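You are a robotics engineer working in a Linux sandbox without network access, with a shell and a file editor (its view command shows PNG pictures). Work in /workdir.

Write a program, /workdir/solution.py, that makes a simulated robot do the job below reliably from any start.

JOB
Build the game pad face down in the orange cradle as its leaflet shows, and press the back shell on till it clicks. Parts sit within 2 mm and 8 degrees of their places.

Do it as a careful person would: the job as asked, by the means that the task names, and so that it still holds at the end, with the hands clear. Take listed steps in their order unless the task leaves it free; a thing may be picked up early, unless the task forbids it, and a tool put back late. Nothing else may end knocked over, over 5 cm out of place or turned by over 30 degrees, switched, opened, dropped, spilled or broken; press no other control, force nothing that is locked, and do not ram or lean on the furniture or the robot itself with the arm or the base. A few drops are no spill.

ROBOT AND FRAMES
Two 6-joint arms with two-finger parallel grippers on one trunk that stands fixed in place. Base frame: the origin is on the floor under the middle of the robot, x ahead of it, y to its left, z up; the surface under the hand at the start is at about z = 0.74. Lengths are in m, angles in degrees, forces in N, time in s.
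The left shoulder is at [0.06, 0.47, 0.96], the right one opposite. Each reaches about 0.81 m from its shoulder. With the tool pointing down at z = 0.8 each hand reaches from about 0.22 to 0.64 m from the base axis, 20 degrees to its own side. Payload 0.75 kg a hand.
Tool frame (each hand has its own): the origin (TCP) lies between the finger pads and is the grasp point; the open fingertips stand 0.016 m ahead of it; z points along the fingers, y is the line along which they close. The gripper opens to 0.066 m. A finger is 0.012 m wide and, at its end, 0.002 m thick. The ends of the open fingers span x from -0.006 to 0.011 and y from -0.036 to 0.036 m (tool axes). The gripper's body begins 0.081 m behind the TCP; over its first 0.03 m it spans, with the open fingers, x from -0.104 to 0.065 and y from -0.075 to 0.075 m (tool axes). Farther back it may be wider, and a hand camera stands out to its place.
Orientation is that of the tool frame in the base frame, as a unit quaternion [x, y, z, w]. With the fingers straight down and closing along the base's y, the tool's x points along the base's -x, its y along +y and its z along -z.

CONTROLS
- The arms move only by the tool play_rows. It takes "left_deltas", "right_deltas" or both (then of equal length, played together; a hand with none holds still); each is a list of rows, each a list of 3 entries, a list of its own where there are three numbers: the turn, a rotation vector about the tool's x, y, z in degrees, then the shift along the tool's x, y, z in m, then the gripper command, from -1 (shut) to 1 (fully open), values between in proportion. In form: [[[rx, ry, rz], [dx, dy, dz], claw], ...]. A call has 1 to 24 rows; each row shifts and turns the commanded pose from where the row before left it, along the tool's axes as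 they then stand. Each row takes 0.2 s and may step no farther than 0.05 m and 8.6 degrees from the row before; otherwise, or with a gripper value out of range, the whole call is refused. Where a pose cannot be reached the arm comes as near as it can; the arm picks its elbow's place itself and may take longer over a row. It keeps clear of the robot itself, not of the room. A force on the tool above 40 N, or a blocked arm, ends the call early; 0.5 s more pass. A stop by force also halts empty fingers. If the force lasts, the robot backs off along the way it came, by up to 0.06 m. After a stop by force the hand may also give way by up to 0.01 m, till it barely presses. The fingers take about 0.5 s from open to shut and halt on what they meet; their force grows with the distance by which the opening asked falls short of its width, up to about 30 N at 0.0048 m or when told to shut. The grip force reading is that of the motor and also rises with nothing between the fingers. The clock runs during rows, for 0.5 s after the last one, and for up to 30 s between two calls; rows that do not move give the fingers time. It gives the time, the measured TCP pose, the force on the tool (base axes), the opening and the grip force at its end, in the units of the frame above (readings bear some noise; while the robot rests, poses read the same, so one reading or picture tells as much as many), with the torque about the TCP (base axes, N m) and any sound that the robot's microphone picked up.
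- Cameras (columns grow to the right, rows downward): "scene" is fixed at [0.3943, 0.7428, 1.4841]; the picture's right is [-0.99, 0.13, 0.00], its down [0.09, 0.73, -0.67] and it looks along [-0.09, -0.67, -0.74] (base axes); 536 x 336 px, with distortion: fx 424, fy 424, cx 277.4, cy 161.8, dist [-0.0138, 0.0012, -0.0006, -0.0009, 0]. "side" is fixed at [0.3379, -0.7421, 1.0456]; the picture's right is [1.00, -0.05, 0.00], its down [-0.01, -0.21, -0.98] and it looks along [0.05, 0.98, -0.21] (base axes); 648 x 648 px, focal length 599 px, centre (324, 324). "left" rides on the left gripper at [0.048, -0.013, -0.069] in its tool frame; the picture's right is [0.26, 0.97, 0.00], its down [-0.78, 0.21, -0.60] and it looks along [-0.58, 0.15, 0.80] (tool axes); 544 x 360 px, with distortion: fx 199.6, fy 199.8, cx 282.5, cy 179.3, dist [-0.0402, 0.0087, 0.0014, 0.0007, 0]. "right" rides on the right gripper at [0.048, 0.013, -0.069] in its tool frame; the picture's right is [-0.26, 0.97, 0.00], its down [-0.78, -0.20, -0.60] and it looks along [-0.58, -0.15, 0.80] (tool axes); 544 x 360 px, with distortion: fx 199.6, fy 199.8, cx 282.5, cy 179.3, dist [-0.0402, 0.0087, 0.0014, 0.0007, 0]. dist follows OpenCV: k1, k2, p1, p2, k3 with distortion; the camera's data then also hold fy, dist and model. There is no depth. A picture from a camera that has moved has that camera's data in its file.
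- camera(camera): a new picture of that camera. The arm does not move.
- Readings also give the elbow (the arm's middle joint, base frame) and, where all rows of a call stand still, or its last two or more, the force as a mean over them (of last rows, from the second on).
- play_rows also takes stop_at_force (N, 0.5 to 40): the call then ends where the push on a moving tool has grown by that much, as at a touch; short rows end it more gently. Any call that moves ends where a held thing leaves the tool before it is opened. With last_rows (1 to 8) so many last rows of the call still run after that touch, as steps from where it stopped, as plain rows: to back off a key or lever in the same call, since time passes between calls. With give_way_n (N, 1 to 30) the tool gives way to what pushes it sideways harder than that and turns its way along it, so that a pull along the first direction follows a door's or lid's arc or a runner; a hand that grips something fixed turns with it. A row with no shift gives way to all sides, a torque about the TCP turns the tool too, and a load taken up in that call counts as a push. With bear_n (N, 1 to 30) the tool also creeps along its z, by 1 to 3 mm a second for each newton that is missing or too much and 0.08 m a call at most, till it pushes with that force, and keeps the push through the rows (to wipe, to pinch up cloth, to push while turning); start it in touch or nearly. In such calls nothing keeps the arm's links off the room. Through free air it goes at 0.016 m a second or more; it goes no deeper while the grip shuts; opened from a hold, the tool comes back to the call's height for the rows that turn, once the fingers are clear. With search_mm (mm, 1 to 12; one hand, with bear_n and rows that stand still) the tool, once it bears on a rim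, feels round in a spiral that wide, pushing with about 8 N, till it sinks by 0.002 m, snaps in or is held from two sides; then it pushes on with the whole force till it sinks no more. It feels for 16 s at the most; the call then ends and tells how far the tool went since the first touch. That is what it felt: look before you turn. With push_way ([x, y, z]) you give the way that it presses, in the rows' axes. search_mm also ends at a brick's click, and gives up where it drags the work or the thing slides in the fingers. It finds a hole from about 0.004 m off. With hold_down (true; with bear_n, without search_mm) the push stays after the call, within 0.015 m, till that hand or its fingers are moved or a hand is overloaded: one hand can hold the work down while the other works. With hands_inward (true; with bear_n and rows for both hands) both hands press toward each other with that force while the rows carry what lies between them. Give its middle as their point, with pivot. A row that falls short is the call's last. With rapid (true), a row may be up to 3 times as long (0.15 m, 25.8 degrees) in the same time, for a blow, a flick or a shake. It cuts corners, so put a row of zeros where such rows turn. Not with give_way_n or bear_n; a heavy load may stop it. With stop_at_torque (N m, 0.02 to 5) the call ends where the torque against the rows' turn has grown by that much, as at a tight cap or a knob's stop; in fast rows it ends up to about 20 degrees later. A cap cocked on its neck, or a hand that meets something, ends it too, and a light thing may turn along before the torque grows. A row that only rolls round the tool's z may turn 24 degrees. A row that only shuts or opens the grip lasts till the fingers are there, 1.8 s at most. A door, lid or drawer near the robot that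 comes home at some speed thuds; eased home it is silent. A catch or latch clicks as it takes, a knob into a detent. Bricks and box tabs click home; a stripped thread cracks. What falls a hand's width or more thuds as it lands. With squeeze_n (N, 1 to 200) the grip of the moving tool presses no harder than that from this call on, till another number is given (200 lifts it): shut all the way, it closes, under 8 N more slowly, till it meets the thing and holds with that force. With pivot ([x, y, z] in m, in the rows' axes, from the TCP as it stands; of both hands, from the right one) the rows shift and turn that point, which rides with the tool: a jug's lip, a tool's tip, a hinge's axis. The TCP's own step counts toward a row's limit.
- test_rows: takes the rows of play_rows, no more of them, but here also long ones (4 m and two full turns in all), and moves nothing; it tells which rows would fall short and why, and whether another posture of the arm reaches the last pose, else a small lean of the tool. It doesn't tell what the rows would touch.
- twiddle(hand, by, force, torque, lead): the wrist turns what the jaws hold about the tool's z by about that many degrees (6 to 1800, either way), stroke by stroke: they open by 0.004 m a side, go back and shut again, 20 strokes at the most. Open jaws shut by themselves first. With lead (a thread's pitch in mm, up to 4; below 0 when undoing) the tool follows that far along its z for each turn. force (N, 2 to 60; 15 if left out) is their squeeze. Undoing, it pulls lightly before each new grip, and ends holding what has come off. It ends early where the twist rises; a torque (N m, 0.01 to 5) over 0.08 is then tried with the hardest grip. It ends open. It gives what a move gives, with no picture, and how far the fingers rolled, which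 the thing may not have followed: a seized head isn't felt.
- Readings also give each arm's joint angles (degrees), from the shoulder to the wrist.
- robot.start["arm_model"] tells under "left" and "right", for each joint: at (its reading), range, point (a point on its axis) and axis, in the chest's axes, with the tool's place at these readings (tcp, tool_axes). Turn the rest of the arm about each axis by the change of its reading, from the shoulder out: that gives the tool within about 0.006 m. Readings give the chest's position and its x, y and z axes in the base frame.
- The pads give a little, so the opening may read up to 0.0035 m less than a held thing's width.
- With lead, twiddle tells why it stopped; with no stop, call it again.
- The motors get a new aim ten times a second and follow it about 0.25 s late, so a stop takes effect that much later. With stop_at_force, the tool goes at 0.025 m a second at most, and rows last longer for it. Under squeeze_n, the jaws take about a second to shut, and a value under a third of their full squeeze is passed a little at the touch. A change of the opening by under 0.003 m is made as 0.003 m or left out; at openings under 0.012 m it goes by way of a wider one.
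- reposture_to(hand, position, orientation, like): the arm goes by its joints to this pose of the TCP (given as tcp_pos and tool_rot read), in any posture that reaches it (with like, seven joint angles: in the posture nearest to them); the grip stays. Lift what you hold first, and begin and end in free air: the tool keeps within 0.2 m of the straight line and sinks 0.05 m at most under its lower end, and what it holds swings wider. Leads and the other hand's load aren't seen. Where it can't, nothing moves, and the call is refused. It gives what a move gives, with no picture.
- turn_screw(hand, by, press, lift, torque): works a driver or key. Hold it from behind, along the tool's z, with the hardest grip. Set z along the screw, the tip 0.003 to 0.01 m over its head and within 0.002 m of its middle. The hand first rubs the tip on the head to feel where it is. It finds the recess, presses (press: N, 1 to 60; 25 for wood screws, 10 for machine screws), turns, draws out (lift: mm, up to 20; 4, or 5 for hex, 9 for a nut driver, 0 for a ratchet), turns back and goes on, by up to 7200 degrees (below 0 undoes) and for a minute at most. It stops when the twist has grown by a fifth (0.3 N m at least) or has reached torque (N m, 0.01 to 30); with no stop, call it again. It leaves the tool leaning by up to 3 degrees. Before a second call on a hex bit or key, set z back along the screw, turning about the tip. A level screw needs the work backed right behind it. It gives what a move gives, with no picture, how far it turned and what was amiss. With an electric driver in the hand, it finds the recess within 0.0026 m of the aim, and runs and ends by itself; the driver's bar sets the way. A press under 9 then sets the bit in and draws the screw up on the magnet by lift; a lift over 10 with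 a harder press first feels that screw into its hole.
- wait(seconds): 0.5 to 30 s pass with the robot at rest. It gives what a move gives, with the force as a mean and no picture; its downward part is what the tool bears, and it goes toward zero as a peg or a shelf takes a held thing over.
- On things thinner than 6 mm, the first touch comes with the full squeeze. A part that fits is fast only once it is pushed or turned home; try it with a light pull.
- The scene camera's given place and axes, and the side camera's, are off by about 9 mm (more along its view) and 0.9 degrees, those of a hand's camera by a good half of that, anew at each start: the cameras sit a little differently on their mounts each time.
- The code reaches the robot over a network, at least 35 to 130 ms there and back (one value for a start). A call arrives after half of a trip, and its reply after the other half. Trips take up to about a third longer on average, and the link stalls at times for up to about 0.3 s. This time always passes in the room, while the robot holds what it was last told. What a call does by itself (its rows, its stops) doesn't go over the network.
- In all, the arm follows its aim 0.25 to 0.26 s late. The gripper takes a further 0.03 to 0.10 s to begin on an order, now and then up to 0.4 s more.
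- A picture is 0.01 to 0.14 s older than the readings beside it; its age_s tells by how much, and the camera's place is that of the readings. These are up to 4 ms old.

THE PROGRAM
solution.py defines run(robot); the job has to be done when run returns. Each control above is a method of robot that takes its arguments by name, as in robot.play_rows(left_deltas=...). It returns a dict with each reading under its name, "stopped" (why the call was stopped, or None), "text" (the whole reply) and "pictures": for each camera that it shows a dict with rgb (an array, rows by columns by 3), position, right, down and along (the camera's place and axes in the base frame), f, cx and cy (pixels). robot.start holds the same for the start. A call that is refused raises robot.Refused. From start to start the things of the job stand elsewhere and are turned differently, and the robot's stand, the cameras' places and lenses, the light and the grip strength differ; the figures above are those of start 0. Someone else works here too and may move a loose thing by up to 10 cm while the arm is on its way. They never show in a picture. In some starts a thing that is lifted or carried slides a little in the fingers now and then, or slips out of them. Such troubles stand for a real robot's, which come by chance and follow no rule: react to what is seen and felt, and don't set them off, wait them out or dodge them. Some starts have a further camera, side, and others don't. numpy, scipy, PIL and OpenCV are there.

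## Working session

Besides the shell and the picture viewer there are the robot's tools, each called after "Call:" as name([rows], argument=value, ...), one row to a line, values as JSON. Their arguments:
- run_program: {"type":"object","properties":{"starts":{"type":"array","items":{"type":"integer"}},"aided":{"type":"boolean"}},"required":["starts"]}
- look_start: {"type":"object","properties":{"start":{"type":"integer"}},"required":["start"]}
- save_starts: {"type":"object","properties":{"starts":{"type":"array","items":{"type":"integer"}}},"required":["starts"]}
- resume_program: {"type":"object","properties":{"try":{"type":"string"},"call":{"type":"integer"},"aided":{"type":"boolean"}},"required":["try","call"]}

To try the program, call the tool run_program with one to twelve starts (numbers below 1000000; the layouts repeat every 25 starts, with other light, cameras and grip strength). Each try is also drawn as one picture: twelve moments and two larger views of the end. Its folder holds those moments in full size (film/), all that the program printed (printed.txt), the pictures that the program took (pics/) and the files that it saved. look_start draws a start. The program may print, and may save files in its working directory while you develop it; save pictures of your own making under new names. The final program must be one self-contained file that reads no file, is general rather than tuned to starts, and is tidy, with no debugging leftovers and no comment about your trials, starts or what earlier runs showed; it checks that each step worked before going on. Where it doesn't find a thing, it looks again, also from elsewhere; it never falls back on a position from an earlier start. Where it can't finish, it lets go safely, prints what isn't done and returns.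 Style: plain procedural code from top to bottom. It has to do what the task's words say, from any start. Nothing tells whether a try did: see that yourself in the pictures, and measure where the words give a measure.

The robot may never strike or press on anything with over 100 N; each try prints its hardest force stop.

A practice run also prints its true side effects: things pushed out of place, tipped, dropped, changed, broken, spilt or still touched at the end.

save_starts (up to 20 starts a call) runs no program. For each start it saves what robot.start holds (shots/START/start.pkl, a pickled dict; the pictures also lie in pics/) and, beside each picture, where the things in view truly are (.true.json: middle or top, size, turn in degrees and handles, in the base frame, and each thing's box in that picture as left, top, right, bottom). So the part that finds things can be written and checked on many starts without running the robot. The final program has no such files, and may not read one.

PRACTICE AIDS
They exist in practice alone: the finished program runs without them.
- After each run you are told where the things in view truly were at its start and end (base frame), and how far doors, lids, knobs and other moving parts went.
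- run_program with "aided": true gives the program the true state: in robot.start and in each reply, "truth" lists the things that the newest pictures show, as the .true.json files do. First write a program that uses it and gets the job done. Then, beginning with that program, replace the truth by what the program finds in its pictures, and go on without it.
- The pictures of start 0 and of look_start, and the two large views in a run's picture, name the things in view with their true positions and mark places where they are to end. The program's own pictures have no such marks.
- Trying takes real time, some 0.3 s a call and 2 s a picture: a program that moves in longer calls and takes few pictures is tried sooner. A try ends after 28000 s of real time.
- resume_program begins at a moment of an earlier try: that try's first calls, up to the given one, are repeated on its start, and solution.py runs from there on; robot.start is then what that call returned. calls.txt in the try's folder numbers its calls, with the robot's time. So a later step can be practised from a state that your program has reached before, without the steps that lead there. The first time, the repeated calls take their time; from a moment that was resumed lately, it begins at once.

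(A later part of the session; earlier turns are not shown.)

```bash
cd /workdir && ls && wc -l src/*.py exp/devhooks.py tools/*.py
```

```text
exp
pics
runs
shots
solution.py
src
start0
tools
v
  133 src/a_kin.py
   60 src/b_mesh.py
  138 src/c_models.py
  253 src/d_vision.py
   98 src/e_belief.py
  206 src/f_seeing.py
  223 src/g_moving.py
  104 src/h_plan.py
  276 src/i_job.py
   55 exp/devhooks.py
   17 tools/build.py
   97 tools/dev.py
   22 tools/mont.py
   45 tools/off.py
   15 tools/truth.py
 1742 total
```

```bash
cd /workdir && cat src/a_kin.py src/b_mesh.py src/c_models.py
```

```text
from itertools import permutations, product
from types import SimpleNamespace

import cv2
import numpy as np
from scipy.spatial.transform import Rotation

MM = 0.001
TABLE_Z = 0.74
HANDS = ("left", "right")


# ---------------------------------------------------------------- poses

def rot(axis, degrees):
    c, s = np.cos(np.radians(degrees)), np.sin(np.radians(degrees))
    i, j = {"x": (1, 2), "y": (2, 0), "z": (0, 1)}[axis]
    pose = np.eye(4)
    pose[i, i], pose[i, j], pose[j, i], pose[j, j] = c, -s, s, c
    return pose


def shift(x, y, z):
    pose = np.eye(4)
    pose[:3, 3] = x, y, z
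    return pose


def make_pose(axes, origin):
    pose = np.eye(4)
    pose[:3, :3], pose[:3, 3] = axes, origin
    return pose


def inverse(pose):
    return make_pose(pose[:3, :3].T, -pose[:3, :3].T @ pose[:3, 3])


def apply(pose, points):
    return np.asarray(points) @ pose[:3, :3].T + pose[:3, 3]


def from_twist(twist):
    """Pose of a rotation vector (radians) followed by a translation."""
    return make_pose(cv2.Rodrigues(np.array(twist[:3], float))[0], twist[3:])


def to_twist(pose):
    return np.r_[Rotation.from_matrix(pose[:3, :3]).as_rotvec(), pose[:3, 3]]


def adjoint(pose):
    """Matrix that takes a small twist from the pose's own frame to the frame it is given in."""
    matrix = np.kron(np.eye(2), pose[:3, :3])
    matrix[3:, :3] = np.cross(pose[:3, 3], pose[:3, :3].T).T
    return matrix


def twist_scale(degrees, millimetres):
    return np.r_[np.radians(np.ones(3) * degrees), np.ones(3) * millimetres * MM]


def variance(degrees, millimetres):
    return np.diag(twist_scale(degrees, millimetres) ** 2)


def norm(vector):
    return float(np.linalg.norm(vector))


def wrap(degrees, period=360.0):
    return (degrees + period / 2) % period - period / 2


def yaw_of(pose):
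    return float(np.degrees(np.arctan2(pose[1, 0], pose[0, 0])))


def tilt_of(pose):
    return float(np.degrees(np.arccos(np.clip(pose[2, 2], -1, 1))))


def angle_between(a, b):
    return float(np.degrees(np.arccos(np.clip((np.sum(a[:3, :3] * b[:3, :3]) - 1) / 2, -1, 1))))


# ---------------------------------------------------------------- arm kinematics

SHOULDER = {"left": np.array([0.06, 0.47, 0.96]), "right": np.array([0.06, -0.47, 0.96])}
UPPER_ARM, FOREARM, HAND_LENGTH, UPPER_ARM_BEND = 0.3059, 0.3, 0.2, 11.23
JOINT_LOW = np.array([-110.0, -60.0, 25.0, -95.0, 16.0, -168.0])
JOINT_HIGH = np.array([110.0, 67.0, 160.0, 95.0, 118.0, 168.0])
DOWN = rot("y", 180)


def forward(hand, q):
    """Tool pose for the six moving joints (degrees, signs as on the right arm)."""
    upper, fore = np.radians(q[1] + UPPER_ARM_BEND), np.radians(q[1] + q[2])
    wrist = shift(UPPER_ARM * np.sin(upper) + FOREARM * np.sin(fore), 0,
                  UPPER_ARM * np.cos(upper) + FOREARM * np.cos(fore))
    return (shift(*SHOULDER[hand]) @ rot("z", q[0]) @ wrist @ rot("y", q[1] + q[2]) @ rot("z", q[3])
            @ rot("y", q[4]) @ rot("z", q[5]) @ shift(0, 0, HAND_LENGTH))


def joints_for(hand, pose):
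    """Joint angles (elbow up) that give a tool pose, or that stretch toward it if it is too far away."""
    wrist = pose[:3, 3] - HAND_LENGTH * pose[:3, 2] - SHOULDER[hand]
    cosine = np.clip((wrist @ wrist - UPPER_ARM ** 2 - FOREARM ** 2) / (2 * UPPER_ARM * FOREARM), -1, 0.99)
    bend = np.arccos(cosine)
    upper = (np.arctan2(np.hypot(wrist[0], wrist[1]), wrist[2])
             - np.arctan2(FOREARM * np.sin(bend), UPPER_ARM + FOREARM * cosine))
    waist = np.degrees(np.arctan2(wrist[1], wrist[0]))
    shoulder, elbow = np.degrees(upper) - UPPER_ARM_BEND, np.degrees(bend) + UPPER_ARM_BEND
    m = (rot("z", waist) @ rot("y", shoulder + elbow))[:3, :3].T @ pose[:3, :3]
    wrist_angles = np.arctan2(m[1, 2], m[0, 2]), np.arccos(np.clip(m[2, 2], -1, 1)), np.arctan2(m[2, 1], -m[2, 0])
    return np.r_[waist, shoulder, elbow, np.degrees(wrist_angles)]


def slopes_of(function, values):
    """How the pose that a function gives twists, in its own frame, with each of the values."""
    back = inverse(function(values))
    return np.array([to_twist(back @ function(values + step)) for step in 1e-4 * np.eye(len(values))]).T / 1e-4


def gravity_loads(q):
    """The weight's torque on each joint, in arbitrary units."""
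    def height(angles):
        tool = forward("right", angles)
        return (UPPER_ARM * np.cos(np.radians(angles[1] + UPPER_ARM_BEND))
                + 1.6 * (tool[2, 3] - HAND_LENGTH * tool[2, 2]) + 0.1 * tool[2, 2])

    return (height(q) - np.array([height(q + step) for step in 0.01 * np.eye(6)])) / np.radians(0.01)


# ---------------------------------------------------------------- shapes (mm, in each thing's own frame)

def box(length, width, x=0.0, y=0.0):
    return np.array([(1, -1), (1, 1), (-1, 1), (-1, -1)]) * (length / 2, width / 2) + (x, y)


def circle(diameter, x=0.0, y=0.0, corners=24):
    angles = np.arange(corners) * 2 * np.pi / corners
    return np.c_[np.cos(angles), np.sin(angles)] * diameter / 2 + (x, y)


def rounded(length, width, radius, x=0.0, y=0.0):
    angles = np.radians(np.add.outer([-90, 0, 90, 180], np.linspace(0, 90, 5))).ravel()
    centres = np.repeat(box(length - 2 * radius, width - 2 * radius, x, y), 5, axis=0)
    return centres + radius * np.c_[np.cos(angles), np.sin(angles)]


def cross(span, arm, x=0.0, y=0.0):
    corners = np.outer(1j ** np.arange(4), [span - arm * 1j, span + arm * 1j, arm + arm * 1j]).ravel() / 2
    return np.c_[corners.real + x, corners.imag + y]


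def at_height(outline, z):
    return np.c_[outline, np.full(len(outline), z)]


def walls(lower, upper):
    return [[np.array([lower[i - 1], lower[i], upper[i], upper[i - 1]])] for i in range(len(lower))]


def loft(colour, levels, holes=()):
    """Faces of a solid through (outline, height) levels, with holes right through it."""
    rings = [at_height(outline, z) for outline, z in levels]
    low = [at_height(hole, levels[0][1]) for hole in holes]
    high = [at_height(hole, levels[-1][1]) for hole in holes]
    faces = [[rings[-1]] + high, [rings[0][::-1]] + low]
    for lower, upper in zip(rings, rings[1:]):
        faces += walls(lower, upper)
    for lower, upper in zip(low, high):
        faces += walls(lower[::-1], upper[::-1])
    return [(colour, loops) for loops in faces]


def slab(colour, outline, bottom, top, holes=()):
    return loft(colour, [(outline, bottom), (outline, top)], holes)


def make_mesh(faces):
    """Arrays (m) of the edges and planes of a list of (colour, loops) faces."""
    loops = [(i, loop * MM) for i, (_, face) in enumerate(faces) for loop in face]
    normal = np.array([np.cross(face[0], np.roll(face[0], -1, axis=0)).sum(axis=0) for _, face in faces])
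    return SimpleNamespace(
        start=np.vstack([loop for _, loop in loops]),
        end=np.vstack([np.roll(loop, -1, axis=0) for _, loop in loops]),
        face=np.concatenate([np.full(len(loop), i) for i, loop in loops]),
        normal=normal / np.linalg.norm(normal, axis=1, keepdims=True),
        middle=np.array([face[0].mean(axis=0) * MM for _, face in faces]),
        paint=np.array([list(PAINT).index(colour) for colour, _ in faces]))


# ---------------------------------------------------------------- the game pad, its cradle and the fingers

PAINT = {"mat": (96, 135, 116), "vague": (30, 30, 30), "finger": (30, 32, 30), "navy": (72, 80, 108),
         "cradle": (205, 125, 62), "steel": (170, 170, 170), "black": (58, 57, 60), "charcoal": (78, 78, 84),
         "yellow": (220, 185, 70), "orange": (225, 125, 55), "teal": (50, 155, 150), "purple": (130, 70, 175),
         "white": (215, 213, 205), "grey": (145, 145, 150), "lime": (120, 190, 118), "pink": (222, 140, 160),
         "green": (55, 140, 85)}
BUTTON_COLOURS = ("orange", "teal", "white", "purple")
BUTTON_HOLES = ((-55, 10), (-35, 10), (-55, -10), (-35, -10))
FINGERTIP = np.array([4.9, 0, 16.46]) * MM


def pin(x, y, boss, boss_top, width, waist, top):
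    levels = [(circle(size, x, y, 12), z) for size, z in ((width, boss_top), (width, waist), (0.54 * width, top))]
    return slab("navy", circle(boss, x, y, 16), 3, boss_top) + loft("navy", levels)


def front_shell_faces(ring_colours):
    inside = rounded(159.1, 49.1, 8.4)
    round_holes = [circle(12, x, y) for x, y in BUTTON_HOLES]
    menu_holes = [box(12.45, 6.05, x, -11) for x in (-9.5, 9.5)]
    cross_holes = [cross(26.7, 9.7, 45)]
    faces = (slab("navy", rounded(168, 58.1, 12.9), 0, 14, [inside])
             + slab("navy", rounded(162.2, 52.3, 10), 14, 16.6, [inside])
             + slab("navy", inside, 0, 3, round_holes + menu_holes + cross_holes)
             + slab("navy", rounded(38, 38, 1.5, -45), 3, 8.9, round_holes)
             + slab("navy", rounded(38, 12, 1.5, 0, -11), 3, 8.9, menu_holes)
             + slab("navy", rounded(32, 32, 1.5, 45), 3, 8.9, cross_holes))
    for colour, (x, y), hole in zip(ring_colours, BUTTON_HOLES, round_holes):
        faces += slab(colour, circle(17.7, x, y), 8.9, 9.1, [hole])
    for x, y in ((45, 19), (45, -19), (-45, 19), (-45, -19), (12, 3), (-12, 3)):
        faces += pin(x, y, 5.6, 11.5, 3.15, 12.3, 16.1)
    return faces + pin(72, 6, 8, 16.1, 4, 21, 23) + pin(-72, 6, 8, 16.1, 4, 21, 23)


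def guide(length, width, x, y, outward):
    """A block of the cradle with its inner top edge cut away."""
    foot, (dx, dy) = box(length, width, x, y), 2.5 * np.array(outward)
    top = box(length - abs(dx), width - abs(dy), x + dx / 2, y + dy / 2)
    return loft("cradle", [(foot, 5), (foot, 14.3), (top, 17.4)])


def cradle_faces():
    faces = slab("cradle", rounded(200, 84, 6), 0, 5)
    for end in (-1, 1):
        faces += slab("cradle", box(18, 58, 75 * end), 5, 11) + slab("cradle", box(6, 6.6, 0, 25.6 * end), 5, 11)
        faces += guide(7, 28, 88 * end, 0, (end, 0))
        for side in (-1, 1):
            faces += slab("steel", circle(5.6, 93.1 * end, 34 * side, 16), 5, 6.2)
            faces += guide(16, 7, 64.1 * end, 33 * side, (0, side))
    return faces


def key_faces(colour, stem, flange, stem_length, height):
    return slab(colour, stem, 0, stem_length) + slab(colour, flange, stem_length, height)


def pad_faces(colour, length, width, holes, domes):
    faces = slab(colour, rounded(length, width, 3), 0, 2, [circle(3.7, x, y, 12) for x, y in holes])
    for x, y in domes:
        faces += loft(colour, [(circle(11.4, x, y, 16), 2), (circle(5.8, x, y, 16), 3.95)])
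        faces += slab("black", circle(4.8, x, y, 12), 3.95, 4.1)
    return faces


def board_faces():
    return (slab("green", rounded(153, 43, 5), 0, 1.8, [circle(4.65, x, 6, 16) for x in (-72, 72)])
            + slab("white", box(27.8, 13.8, 0, 11), 1.8, 10.8) + slab("steel", circle(20, 38, -6), 1.8, 6.7)
            + slab("black", box(20, 5.6, -36, -8), 1.8, 5))


def back_shell_faces():
    outline = rounded(168, 58, 12.8)
    return loft("charcoal", [(outline, 0), (outline, 16), (rounded(167.6, 57.6, 12.8), 16.8)])


def finger_levels(opening, side):
    """Cross sections of one finger in the tool's frame, from its root to its tip."""
    sections = ((-68, -26, 24, 7, 27), (-51, -23, 30, 6, 25), (-40, -19.5, 28, 5.3, 21), (-30, -15.5, 20, 4.4, 18),
                (-20, -13.04, 17.12, 3.49, 14.1), (16.46, 0, 9.87, -0.06, 1.69))
    return [(box(front - rear, thick, (front + rear) / 2, side * (opening / MM / 2 + gap + thick / 2)), z)
            for z, rear, front, gap, thick in sections]


def finger_mesh(opening):
    faces = []
    for side in (1, -1):
        levels = finger_levels(opening, side)
        faces += loft("finger", levels[-2:]) + loft("vague", levels[:-1])
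    return make_mesh(faces)


# Lengths in mm. bite: how far the fingertips pass the point gripped; floor: the lowest they may come, over the
# part's foot; gate: the height over its seat at which a part meets its guides; play: how well it is lined up there;
# let_go: the height over its seat at which it is released; squeeze: the grip in N.
KINDS = {
    "cradle": dict(bite=0, floor=0, gate=0, play=0, let_go=0, squeeze=0),
    "shell": dict(bite=4, floor=3, gate=6.4, play=1.0, let_go=0, squeeze=25),
    "key": dict(bite=3.5, floor=5, gate=12.4, play=0.28, let_go=7, squeeze=15),
    "pad": dict(bite=2.5, floor=-1.5, gate=4.6, play=0.5, let_go=1, squeeze=10),
    "board": dict(bite=3, floor=3.5, gate=6.9, play=0.6, let_go=0.5, squeeze=20),
    "lid": dict(bite=4, floor=4, gate=2.6, play=0.3, let_go=0, squeeze=25),
}


def make_part(name, kind, faces, turns, seat, grips):
    """turns: how many turns about z look alike; grips: (x, y, z, turn of the hand, width)."""
    mesh = make_mesh(faces)
    return SimpleNamespace(name=name, kind=kind, mesh=mesh, paint=faces[0][0], size=np.ptp(mesh.start, axis=0),
                           turns=turns, seat=shift(*np.array(seat) * MM), grips=grips, pose=None, parent=None,
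                           sure=False, upset=False, done=False, missed=[], **KINDS[kind])


def make_parts():
    """The cradle, then the parts in the order of the leaflet."""
    across = [(x, 0, 9, turn, 58) for turn in (0, 180) for x in (0, -20, 20, -38, 38)]
    pins, sides = ((0, 19), (0, -19)), [(0, y, 1, 90, 38) for y in (0, -6, 6, -9, 9)]
    menu_key = key_faces("yellow", box(11.4, 5.2), box(15, 9.4), 11.4, 13.8)
    return [
        make_part("cradle", "cradle", cradle_faces(), 2, (0, 0, 0), []),
        make_part("front shell", "shell", front_shell_faces(["steel"] * 4), 1, (0, 0, 11), across),
        *[make_part(name, "key", menu_key, 2, (x, -11, -2.5), [(0, 0, 12.6, 0, 9.4), (0, 0, 12.6, 90, 15)])
          for name, x in (("first menu key", -9.5), ("second menu key", 9.5))],
        make_part("direction key", "key", key_faces("black", cross(25.3, 8.3), circle(30, corners=32), 12.4, 14.6),
                  4, (45, 0, -3.5), [(0, 0, 13.5, turn, 30) for turn in range(0, 90, 15)]),
        *[make_part(colour + " button", "key", key_faces(colour, circle(11), circle(15), 12.4, 14.4),
                    24, (0, 0, -3.3), [(0, 0, 13.4, 0, 15)]) for colour in BUTTON_COLOURS],
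        make_part("menu contact pad", "pad", pad_faces("pink", 36, 26, ((12, 8), (-12, 8)), ((9.5, -6), (-9.5, -6))),
                  1, (0, -5, 11.5), [(0, 0, 1, turn, 36 if turn % 180 else 26) for turn in range(0, 360, 90)]),
        make_part("direction contact pad", "pad", pad_faces("grey", 38, 46, pins, circle(2, corners=4) * (10, 9.5)),
                  2, (45, 0, 11.5), sides),
        make_part("button contact pad", "pad", pad_faces("lime", 38, 46, pins, box(20, 20)), 2, (-45, 0, 11.5), sides),
        make_part("circuit board", "board", board_faces(), 1, (0, 0, 16.1),
                  [(0, 11, 7, turn, 27.8 if turn % 180 else 13.8) for turn in range(0, 360, 90)]),
        make_part("back shell", "lid", back_shell_faces(), 2, (0, 0, 14), across[:5]),
    ]
```

```bash
cd /workdir && cat src/d_vision.py src/e_belief.py
```

```text
# ---------------------------------------------------------------- drawing the model as a camera would see it

FINE = 2
FINGERS = -2
MAT = -1


def make_view(picture):
    """The picture without lens distortion, at FINE times its size."""
    rows, columns = picture["rgb"].shape[:2]
    lens = np.array([[picture["f"], 0, picture["cx"]], [0, picture.get("fy", picture["f"]), picture["cy"]], [0, 0, 1]])
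    focal, centre = picture["f"] * FINE, np.array([picture["cx"], picture["cy"]]) * FINE
    ideal = np.array([[focal, 0, centre[0]], [0, focal, centre[1]], [0, 0, 1]])
    maps = cv2.initUndistortRectifyMap(lens, np.array(picture.get("dist", np.zeros(5)), float), None, ideal,
                                       (columns * FINE, rows * FINE), cv2.CV_32FC1)
    image = cv2.remap(picture["rgb"].astype(np.float32), *maps, cv2.INTER_CUBIC, borderMode=cv2.BORDER_REPLICATE)
    return SimpleNamespace(image=image, focal=focal, centre=centre, size=np.array(image.shape[1::-1]))


def project(view, points):
    return points[..., :2] / np.maximum(points[..., 2:], 0.002) * view.focal + view.centre


def rays(view, pixels):
    return np.concatenate([(pixels - view.centre) / view.focal, np.ones(np.shape(pixels)[:-1] + (1,))], axis=-1)


def counted(first, counts):
    """Which run each entry belongs to, and its value, for runs first, first + 1, ... of these lengths."""
    run = np.repeat(np.arange(len(counts)), counts)
    return run, np.arange(len(run)) + np.repeat(first - np.cumsum(counts) + counts, counts)


def render(view, bodies, corner, size, zoom=1.0):
    """Rasterise (owner, mesh, pose in the camera) bodies: the face and 1 / depth at each pixel of a window."""
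    width, height = int(size[0] * zoom), int(size[1] * zoom)
    lens = SimpleNamespace(focal=view.focal * zoom, centre=(view.centre - corner + 0.5) * zoom - 0.5)
    nearest = np.zeros(width * height, np.int64)
    owners, paints, normals = [[MAT]], [[0]], [np.zeros((1, 3))]
    for owner, mesh, pose in bodies:
        normal = mesh.normal @ pose[:3, :3].T
        offset = np.sum(normal * apply(pose, mesh.middle), axis=1)
        facing = offset[mesh.face] < -1e-6
        a, b, face = apply(pose, mesh.start[facing]), apply(pose, mesh.end[facing]), mesh.face[facing]
        cut = (a[:, 2] < 0.002) != (b[:, 2] < 0.002)
        knee = a[cut] + (b[cut] - a[cut]) * (0.002 - a[cut, 2:]) / (b[cut, 2:] - a[cut, 2:])
        a, b = project(lens, np.vstack([a[~cut], a[cut], knee])), project(lens, np.vstack([b[~cut], knee, b[cut]]))
        face = np.r_[face[~cut], face[cut], face[cut]]
        ends = np.clip(np.ceil(np.sort(np.c_[a[:, 1], b[:, 1]])), 0, height).astype(int)
        edge, row = counted(ends[:, 0], ends[:, 1] - ends[:, 0])
        x = a[edge, 0] + (row - a[edge, 1]) * (b - a)[edge, 0] / (b - a)[edge, 1]
        order = np.lexsort((x, row, face[edge]))
        x = np.clip(np.ceil(x[order]), 0, width).astype(int).reshape(-1, 2)
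        row, face = row[order[::2]], face[edge[order[::2]]]
        plane = normal[face] / offset[face, None] * 1e7
        near = np.sum(plane * rays(lens, np.c_[x[:, 0], row]), axis=1).astype(np.int64) << 16
        slope = (plane[:, 0] / lens.focal).astype(np.int64) << 16
        span, step = counted(0, x[:, 1] - x[:, 0])
        np.maximum.at(nearest, (row * width + x[:, 0])[span] + step,
                      (near + face + sum(map(len, owners)))[span] + slope[span] * step)
        owners.append([owner] * len(normal))
        paints.append(mesh.paint)
        normals.append(normal)
    nearest = nearest.reshape(height, width)
    return SimpleNamespace(face=(nearest & 0xFFFF).astype(np.int32), near=(nearest >> 16).astype(np.float32) / 1e7,
                           owner=np.concatenate(owners), paint=np.concatenate(paints), normal=np.vstack(normals))


def shade(drawing, up):
    """Expected colour of each face under light from above."""
    level = np.where(drawing.owner == MAT, 1.0, drawing.normal @ up)
    return (np.array(list(PAINT.values()))[drawing.paint] * (0.6 + 0.4 * level[:, None])).astype(np.float32)


def sums_by(index, values, count):
    return np.stack([np.bincount(index, values[:, c], count) for c in range(values.shape[1])], axis=1)


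def adapt_colours(drawing, colour, image, inner):
    """Face colours as the picture shows them at the inner pixels; thin faces follow others of their paint."""
    face = drawing.face[inner]
    seen, area = sums_by(face, image[inner], len(colour)), np.bincount(face, minlength=len(colour))[:, None]
    expected = colour * area
    gain = (seen.sum() + 1) / (expected.sum() + 1)
    paint_gain = ((sums_by(drawing.paint, seen, len(PAINT)) + 500 * gain)
                  / (sums_by(drawing.paint, expected, len(PAINT)) + 500))
    return ((seen + 6 * colour * paint_gain[drawing.paint]) / (area + 6)).astype(np.float32)


def grow(mask, pixels):
    return cv2.dilate(mask.astype(np.uint8), np.ones((2 * pixels + 1,) * 2, np.uint8)) > 0


def slopes(image):
    return cv2.Sobel(image, cv2.CV_32F, 1, 0, scale=1 / 8), cv2.Sobel(image, cv2.CV_32F, 0, 1, scale=1 / 8)


def window_for(view, bodies, owner, margin):
    """Corner and size of the part of the picture round a body, or None if it is out of view."""
    points = np.vstack([apply(pose, mesh.start) for who, mesh, pose in bodies if who == owner])
    pixels = project(view, points)
    low = np.maximum(pixels.min(axis=0) - margin, 0).astype(int) // 4 * 4
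    high = np.minimum(pixels.max(axis=0) + margin, view.size).astype(int) // 4 * 4
    return (low, high - low) if points[:, 2].max() > 0.02 and np.all(high - low >= 16) else None


def cut_out(view, corner, size):
    return view.image[corner[1]:corner[1] + size[1], corner[0]:corner[0] + size[0]]


# ---------------------------------------------------------------- matching the drawing to the picture

CLOSE_SEARCH = ((10, False), (5, True))
WIDE_SEARCH = ((16, False), (8, True), (5, True))


def edge_field(image):
    """Colour gradients, saturated so that faint and strong edges count nearly alike."""
    field = np.dstack(slopes(cv2.GaussianBlur(image, (0, 0), 0.9)))
    return field / np.sqrt(np.sum(field ** 2, axis=2, keepdims=True) + 36)


def best_shift(view, bodies, owner, up, reach):
    """Slide the drawn body over the picture by up to reach pixels: the best score and its shift."""
    window = window_for(view, bodies, owner, 8)
    if window is None:
        return 0.0, np.zeros(2)
    corner, size = window
    step = 4 if size.prod() > 60000 else 2
    reach = int(np.ceil(reach / step))
    drawing = render(view, bodies, corner, size, 2 / step)
    who = drawing.owner[drawing.face[::2, ::2]]
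    drawn = edge_field(cv2.resize(shade(drawing, up)[drawing.face], None, fx=0.5, fy=0.5, interpolation=cv2.INTER_AREA))
    drawn *= (grow(who == owner, 1) & ~(grow(who == FINGERS, 2) & (owner != FINGERS)))[..., None]
    around = size + 2 * reach * step
    seen = cv2.getRectSubPix(view.image, tuple(map(int, around)), tuple(map(float, corner + (size - 1) / 2)))
    seen = edge_field(cv2.resize(seen, tuple(map(int, around // step)), interpolation=cv2.INTER_AREA))
    score = sum(cv2.matchTemplate(seen[..., c:c + 3].copy(), drawn[..., c:c + 3].copy(), cv2.TM_CCORR) for c in (0, 3))
    row, column = np.unravel_index(score.argmax(), score.shape)
    return float(score.max() / (np.sum(drawn ** 2) + 5)), (np.array([column, row]) - reach) * step


def profiles(image, pixels, normals, half):
    """Colour slopes across edges, averaged a little along them."""
    across = np.arange(-half - 1, half + 2)[None, :, None] * normals[:, None]
    total = 0
    for side in (-2, 0, 2):
        places = (pixels[:, None] + across + side * normals[:, None, ::-1] * (1, -1)).astype(np.float32)
        total = total + cv2.remap(image, places, None, cv2.INTER_LINEAR, borderMode=cv2.BORDER_REPLICATE)
    return (total[:, 2:] - total[:, :-2]) / 6


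def match_edges(view, bodies, owner, up, reach, adapt):
    """Points on the body's drawn edges, and how well the picture fits at each offset across them."""
    window = window_for(view, bodies, owner, 14)
    if window is None:
        return None
    corner, size = window
    drawing = render(view, bodies, corner, size)
    colour = shade(drawing, up)
    sharp = colour[drawing.face]
    jump = np.zeros(drawing.face.shape, bool)
    jump[:, 1:] |= cv2.transform(cv2.absdiff(sharp[:, 1:], sharp[:, :-1]), np.ones((1, 3))) > 18
    jump[1:] |= cv2.transform(cv2.absdiff(sharp[1:], sharp[:-1]), np.ones((1, 3))) > 18
    who = drawing.owner[drawing.face]
    vague = drawing.paint[drawing.face] == list(PAINT).index("vague")
    usable = jump & grow(who == owner, 1) & ~grow(vague | (who == FINGERS) & (owner != FINGERS), 6)
    row, column = np.nonzero(usable[8:-8, 8:-8])
    keep = np.unique(row // 3 * size[0] + column // 3, return_index=True)[1]
    keep = keep[np.linspace(0, len(keep) - 1, min(len(keep), 1200)).astype(int)]
    row, column = row[keep] + 8, column[keep] + 8
    beside = np.array([(0, 0), (0, -1), (-1, 0)])
    side = beside[drawing.near[row[:, None] + beside[:, 0], column[:, None] + beside[:, 1]].argmax(axis=1)]
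    row, column = row + side[:, 0], column + side[:, 1]
    own = who[row, column] == owner
    row, column = row[own], column[own]
    if len(row) < 12:
        return None
    inner = ~grow(jump, 2)
    adapted = adapt_colours(drawing, colour, cut_out(view, corner, size), inner)
    faces = drawing.face[inner & (who == owner)]
    tint = np.median(np.linalg.norm(hue(adapted[faces]) - hue(colour[faces]), axis=1)) if len(faces) else 0.0
    colour = adapted if adapt else colour
    if size.prod() < 50000:
        drawn = cv2.resize(colour[render(view, bodies, corner, size, 2).face], None, fx=0.5, fy=0.5,
                           interpolation=cv2.INTER_AREA)
    else:
        drawn = colour[drawing.face]
    dx, dy = slopes(cv2.GaussianBlur(sharp, (0, 0), 1.5))
    patch = np.mgrid[-2:3, -2:3].reshape(2, 1, -1)
    dx, dy = (d[row[:, None] + patch[0], column[:, None] + patch[1]] for d in (dx, dy))
    angle = 0.5 * np.arctan2(2 * np.sum(dx * dy, axis=(1, 2)), np.sum(dx * dx - dy * dy, axis=(1, 2)))
    normals, pixels = np.c_[np.cos(angle), np.sin(angle)], np.c_[column, row].astype(float)
    taper = np.hanning(13)[1:-1].astype(np.float32)
    model = profiles(cv2.GaussianBlur(drawn, (0, 0), 1.4), pixels, normals, 5)
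    seen = profiles(view.image, pixels + corner, normals, 5 + reach)
    seen = np.lib.stride_tricks.sliding_window_view(seen, len(taper), axis=1)
    shared = np.einsum("nsck,nkc->ns", seen, model * taper[:, None])
    seen_power = np.einsum("nsck,nsck,k->ns", seen, seen, taper)
    model_power = np.einsum("nkc,nkc,k->n", model, model, taper)[:, None]
    fit = shared / np.sqrt((seen_power + 0.08 * model_power + 15) * (model_power + 15))
    points = rays(view, pixels + corner) / drawing.near[row, column, None]
    return SimpleNamespace(points=points, pixels=pixels + corner, normals=normals, fit=fit, tint=float(tint))


def hue(colours):
    """Colour regardless of brightness."""
    return (colours + 8) / np.sum(colours + 8, axis=-1, keepdims=True)


def edge_offsets(edges, expected, spread):
    """For each edge point the best fitting offset near the expected one, and how well it fits."""
    reach = edges.fit.shape[1] // 2
    before, fit, after = edges.fit[:, :-2], edges.fit[:, 1:-1], edges.fit[:, 2:]
    offsets = np.arange(1 - reach, reach) + 0.5 * (after - before) / np.maximum(2 * fit - before - after, 1e-6)
    merit = np.where((fit >= before) & (fit > after), fit, 0) / (1 + ((offsets - expected[:, None]) / spread) ** 2 / 4)
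    best = np.arange(len(fit)), merit.argmax(axis=1)
    return np.where(merit[best] > 0, offsets[best], 0), np.where(merit[best] > 0, fit[best], 0)


def edge_motion(view, edges, pose, local):
    """How far edge points have moved across their edges at this pose, and how that changes with the pose."""
    points = apply(pose, local)
    moved = np.sum((project(view, points) - edges.pixels) * edges.normals, axis=1)
    along = np.c_[edges.normals, -np.sum(edges.normals * points[:, :2], axis=1) / points[:, 2]]
    along = (along * view.focal / points[:, 2:]) @ pose[:3, :3]
    return moved, np.c_[np.cross(local, along), along]


def fit_pose(view, bodies, owner, up, pose, prior, doubt, passes):
    """Refine a body's pose in the camera from the picture's edges, given a prior pose and its covariance."""
    stiffness, drawn_at = np.linalg.inv(doubt), next(p for who, _, p in bodies if who == owner)
    for reach, adapt in passes:
        moved = [(who, mesh, pose @ inverse(drawn_at) @ p if who == owner else p) for who, mesh, p in bodies]
        edges = match_edges(view, moved, owner, up, reach, adapt)
        if edges is None:
            return None
        local = apply(inverse(pose), edges.points)
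        noise = 0.6 ** 2 * (1 + len(local) / 100)
        for spread in np.geomspace(reach / 2, 0.7, 8):
            expected, jacobian = edge_motion(view, edges, pose, local)
            offsets, fit = edge_offsets(edges, expected, spread)
            error = offsets - expected
            weight = np.clip(fit * 2 - 0.8, 0, 1) ** 2 / (1 + (error / spread / 1.5) ** 2) ** 2
            information = jacobian.T @ (jacobian * weight[:, None]) / noise
            pull = jacobian.T @ (weight * error) / noise
            step = np.linalg.solve(information + stiffness, pull - stiffness @ to_twist(inverse(prior) @ pose))
            pose = pose @ from_twist(step)
    good = (fit > 0.55) & (np.abs(error) < 1.5)
    return SimpleNamespace(pose=pose, information=information, pull=pull - information @ step, share=good.mean(),
                           count=int(good.sum()), tint=edges.tint, quality=float(weight.mean()))


# ---------------------------------------------------------------- where things are: one Kalman filter for all

# An arm's errors: joint offsets and the give of shoulder and elbow (degrees), the place of its base, a fixed twist
# of the tool, and a twist that drifts as the posture changes.
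DRIFT = twist_scale(0.25, 0.7)
ARM_DOUBT = np.r_[0.8, 1.0, 1.2, 2.0, 2.0, 2.0, 0.5, 1.0, 3 * MM, 3 * MM, 4 * MM, twist_scale(0.3, 1.0), DRIFT]
TOOL_OFFSET = np.array([0, 0, 0, -1.1, 0, -2.5]) * MM


def tool_pose(arm, q, errors=None):
    """Where the tool truly is when the motors read q."""
    errors = arm.errors if errors is None else errors
    upper, fore = np.sin(np.radians([q[1] + UPPER_ARM_BEND, q[1] + q[2]]))
    give = np.r_[0, errors[6] * (0.8 * upper + 0.5 * fore), errors[7] * 0.5 * fore, 0, 0, 0]
    return (shift(*errors[8:11]) @ forward(arm.hand, q + errors[:6] + give)
            @ from_twist(TOOL_OFFSET + errors[11:17] + errors[17:]))


def motor_angles(arm, pose):
    """What the motors read when the tool truly is at this pose."""
    q = joints_for(arm.hand, pose)
    for _ in range(4):
        q = joints_for(arm.hand, forward(arm.hand, q) @ inverse(tool_pose(arm, q)) @ pose)
    return q


def arm_moved(job, arm, q):
    keep, slot = np.exp(-norm((q - arm.q) * (1.5, 1.5, 1, 0.7, 0.7, 0.4)) / 60), arm.slot[17:]
    arm.q = q
    arm.errors[17:] *= keep
    job.doubt[slot] *= keep
    job.doubt[:, slot] *= keep
    job.doubt[slot, slot] += (1 - keep ** 2) * DRIFT ** 2


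def where(thing):
    """Pose in the base frame of a hand or a part."""
    if thing.kind == "arm":
        return tool_pose(thing, thing.q)
    return thing.pose if thing.parent is None else where(thing.parent) @ thing.pose


def sensitivity(job, thing):
    """How the pose of a hand or a part twists with each state of the filter."""
    matrix = np.zeros((6, len(job.doubt)))
    if thing.kind == "arm":
        matrix[:, thing.slot] = slopes_of(lambda errors: tool_pose(thing, thing.q, errors), thing.errors)
        return matrix
    matrix[:, thing.slot] = np.eye(6)
    return matrix if thing.parent is None else matrix + adjoint(inverse(thing.pose)) @ sensitivity(job, thing.parent)


def relative(job, frame, part):
    """Pose of a part as seen from a hand, another part or (None) the base, and its sensitivity."""
    if frame is None:
        return where(part), sensitivity(job, part)
    pose = inverse(where(frame)) @ where(part)
    return pose, sensitivity(job, part) - adjoint(inverse(pose)) @ sensitivity(job, frame)


def loosen(job, part, doubt):
    job.doubt[np.ix_(part.slot, part.slot)] += doubt


def attach(job, part, parent):
    """From now on the part rides with this hand or part, or (None) stays on the table."""
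    change = np.eye(len(job.doubt))
    part.pose, change[part.slot] = relative(job, parent, part)
    part.parent, job.doubt = parent, change @ job.doubt @ change.T


def suppose(job, part, pose, doubt, parent=None):
    """Drop what was known about a part and start from this pose."""
    part.pose, part.parent = pose, parent
    job.doubt[part.slot] = 0
    job.doubt[:, part.slot] = 0
    loosen(job, part, doubt)


def forget(job, part):
    suppose(job, part, None, 0)
    part.sure = part.done = False


def correct(job, matrix, information, pull, noise):
    """Take in a measurement of matrix @ state, given by its information and its weighted surprise."""
    shared = job.doubt @ matrix.T
    gain = shared @ np.linalg.inv(information @ (matrix @ shared + noise) + np.eye(len(matrix)))
    job.doubt -= gain @ information @ shared.T
    job.doubt = (job.doubt + job.doubt.T) / 2
    step = gain @ pull
    for arm in job.arms:
        arm.errors = arm.errors + step[arm.slot]
    for part in job.parts:
        if part.pose is not None:
            part.pose = part.pose @ from_twist(step[part.slot])
```

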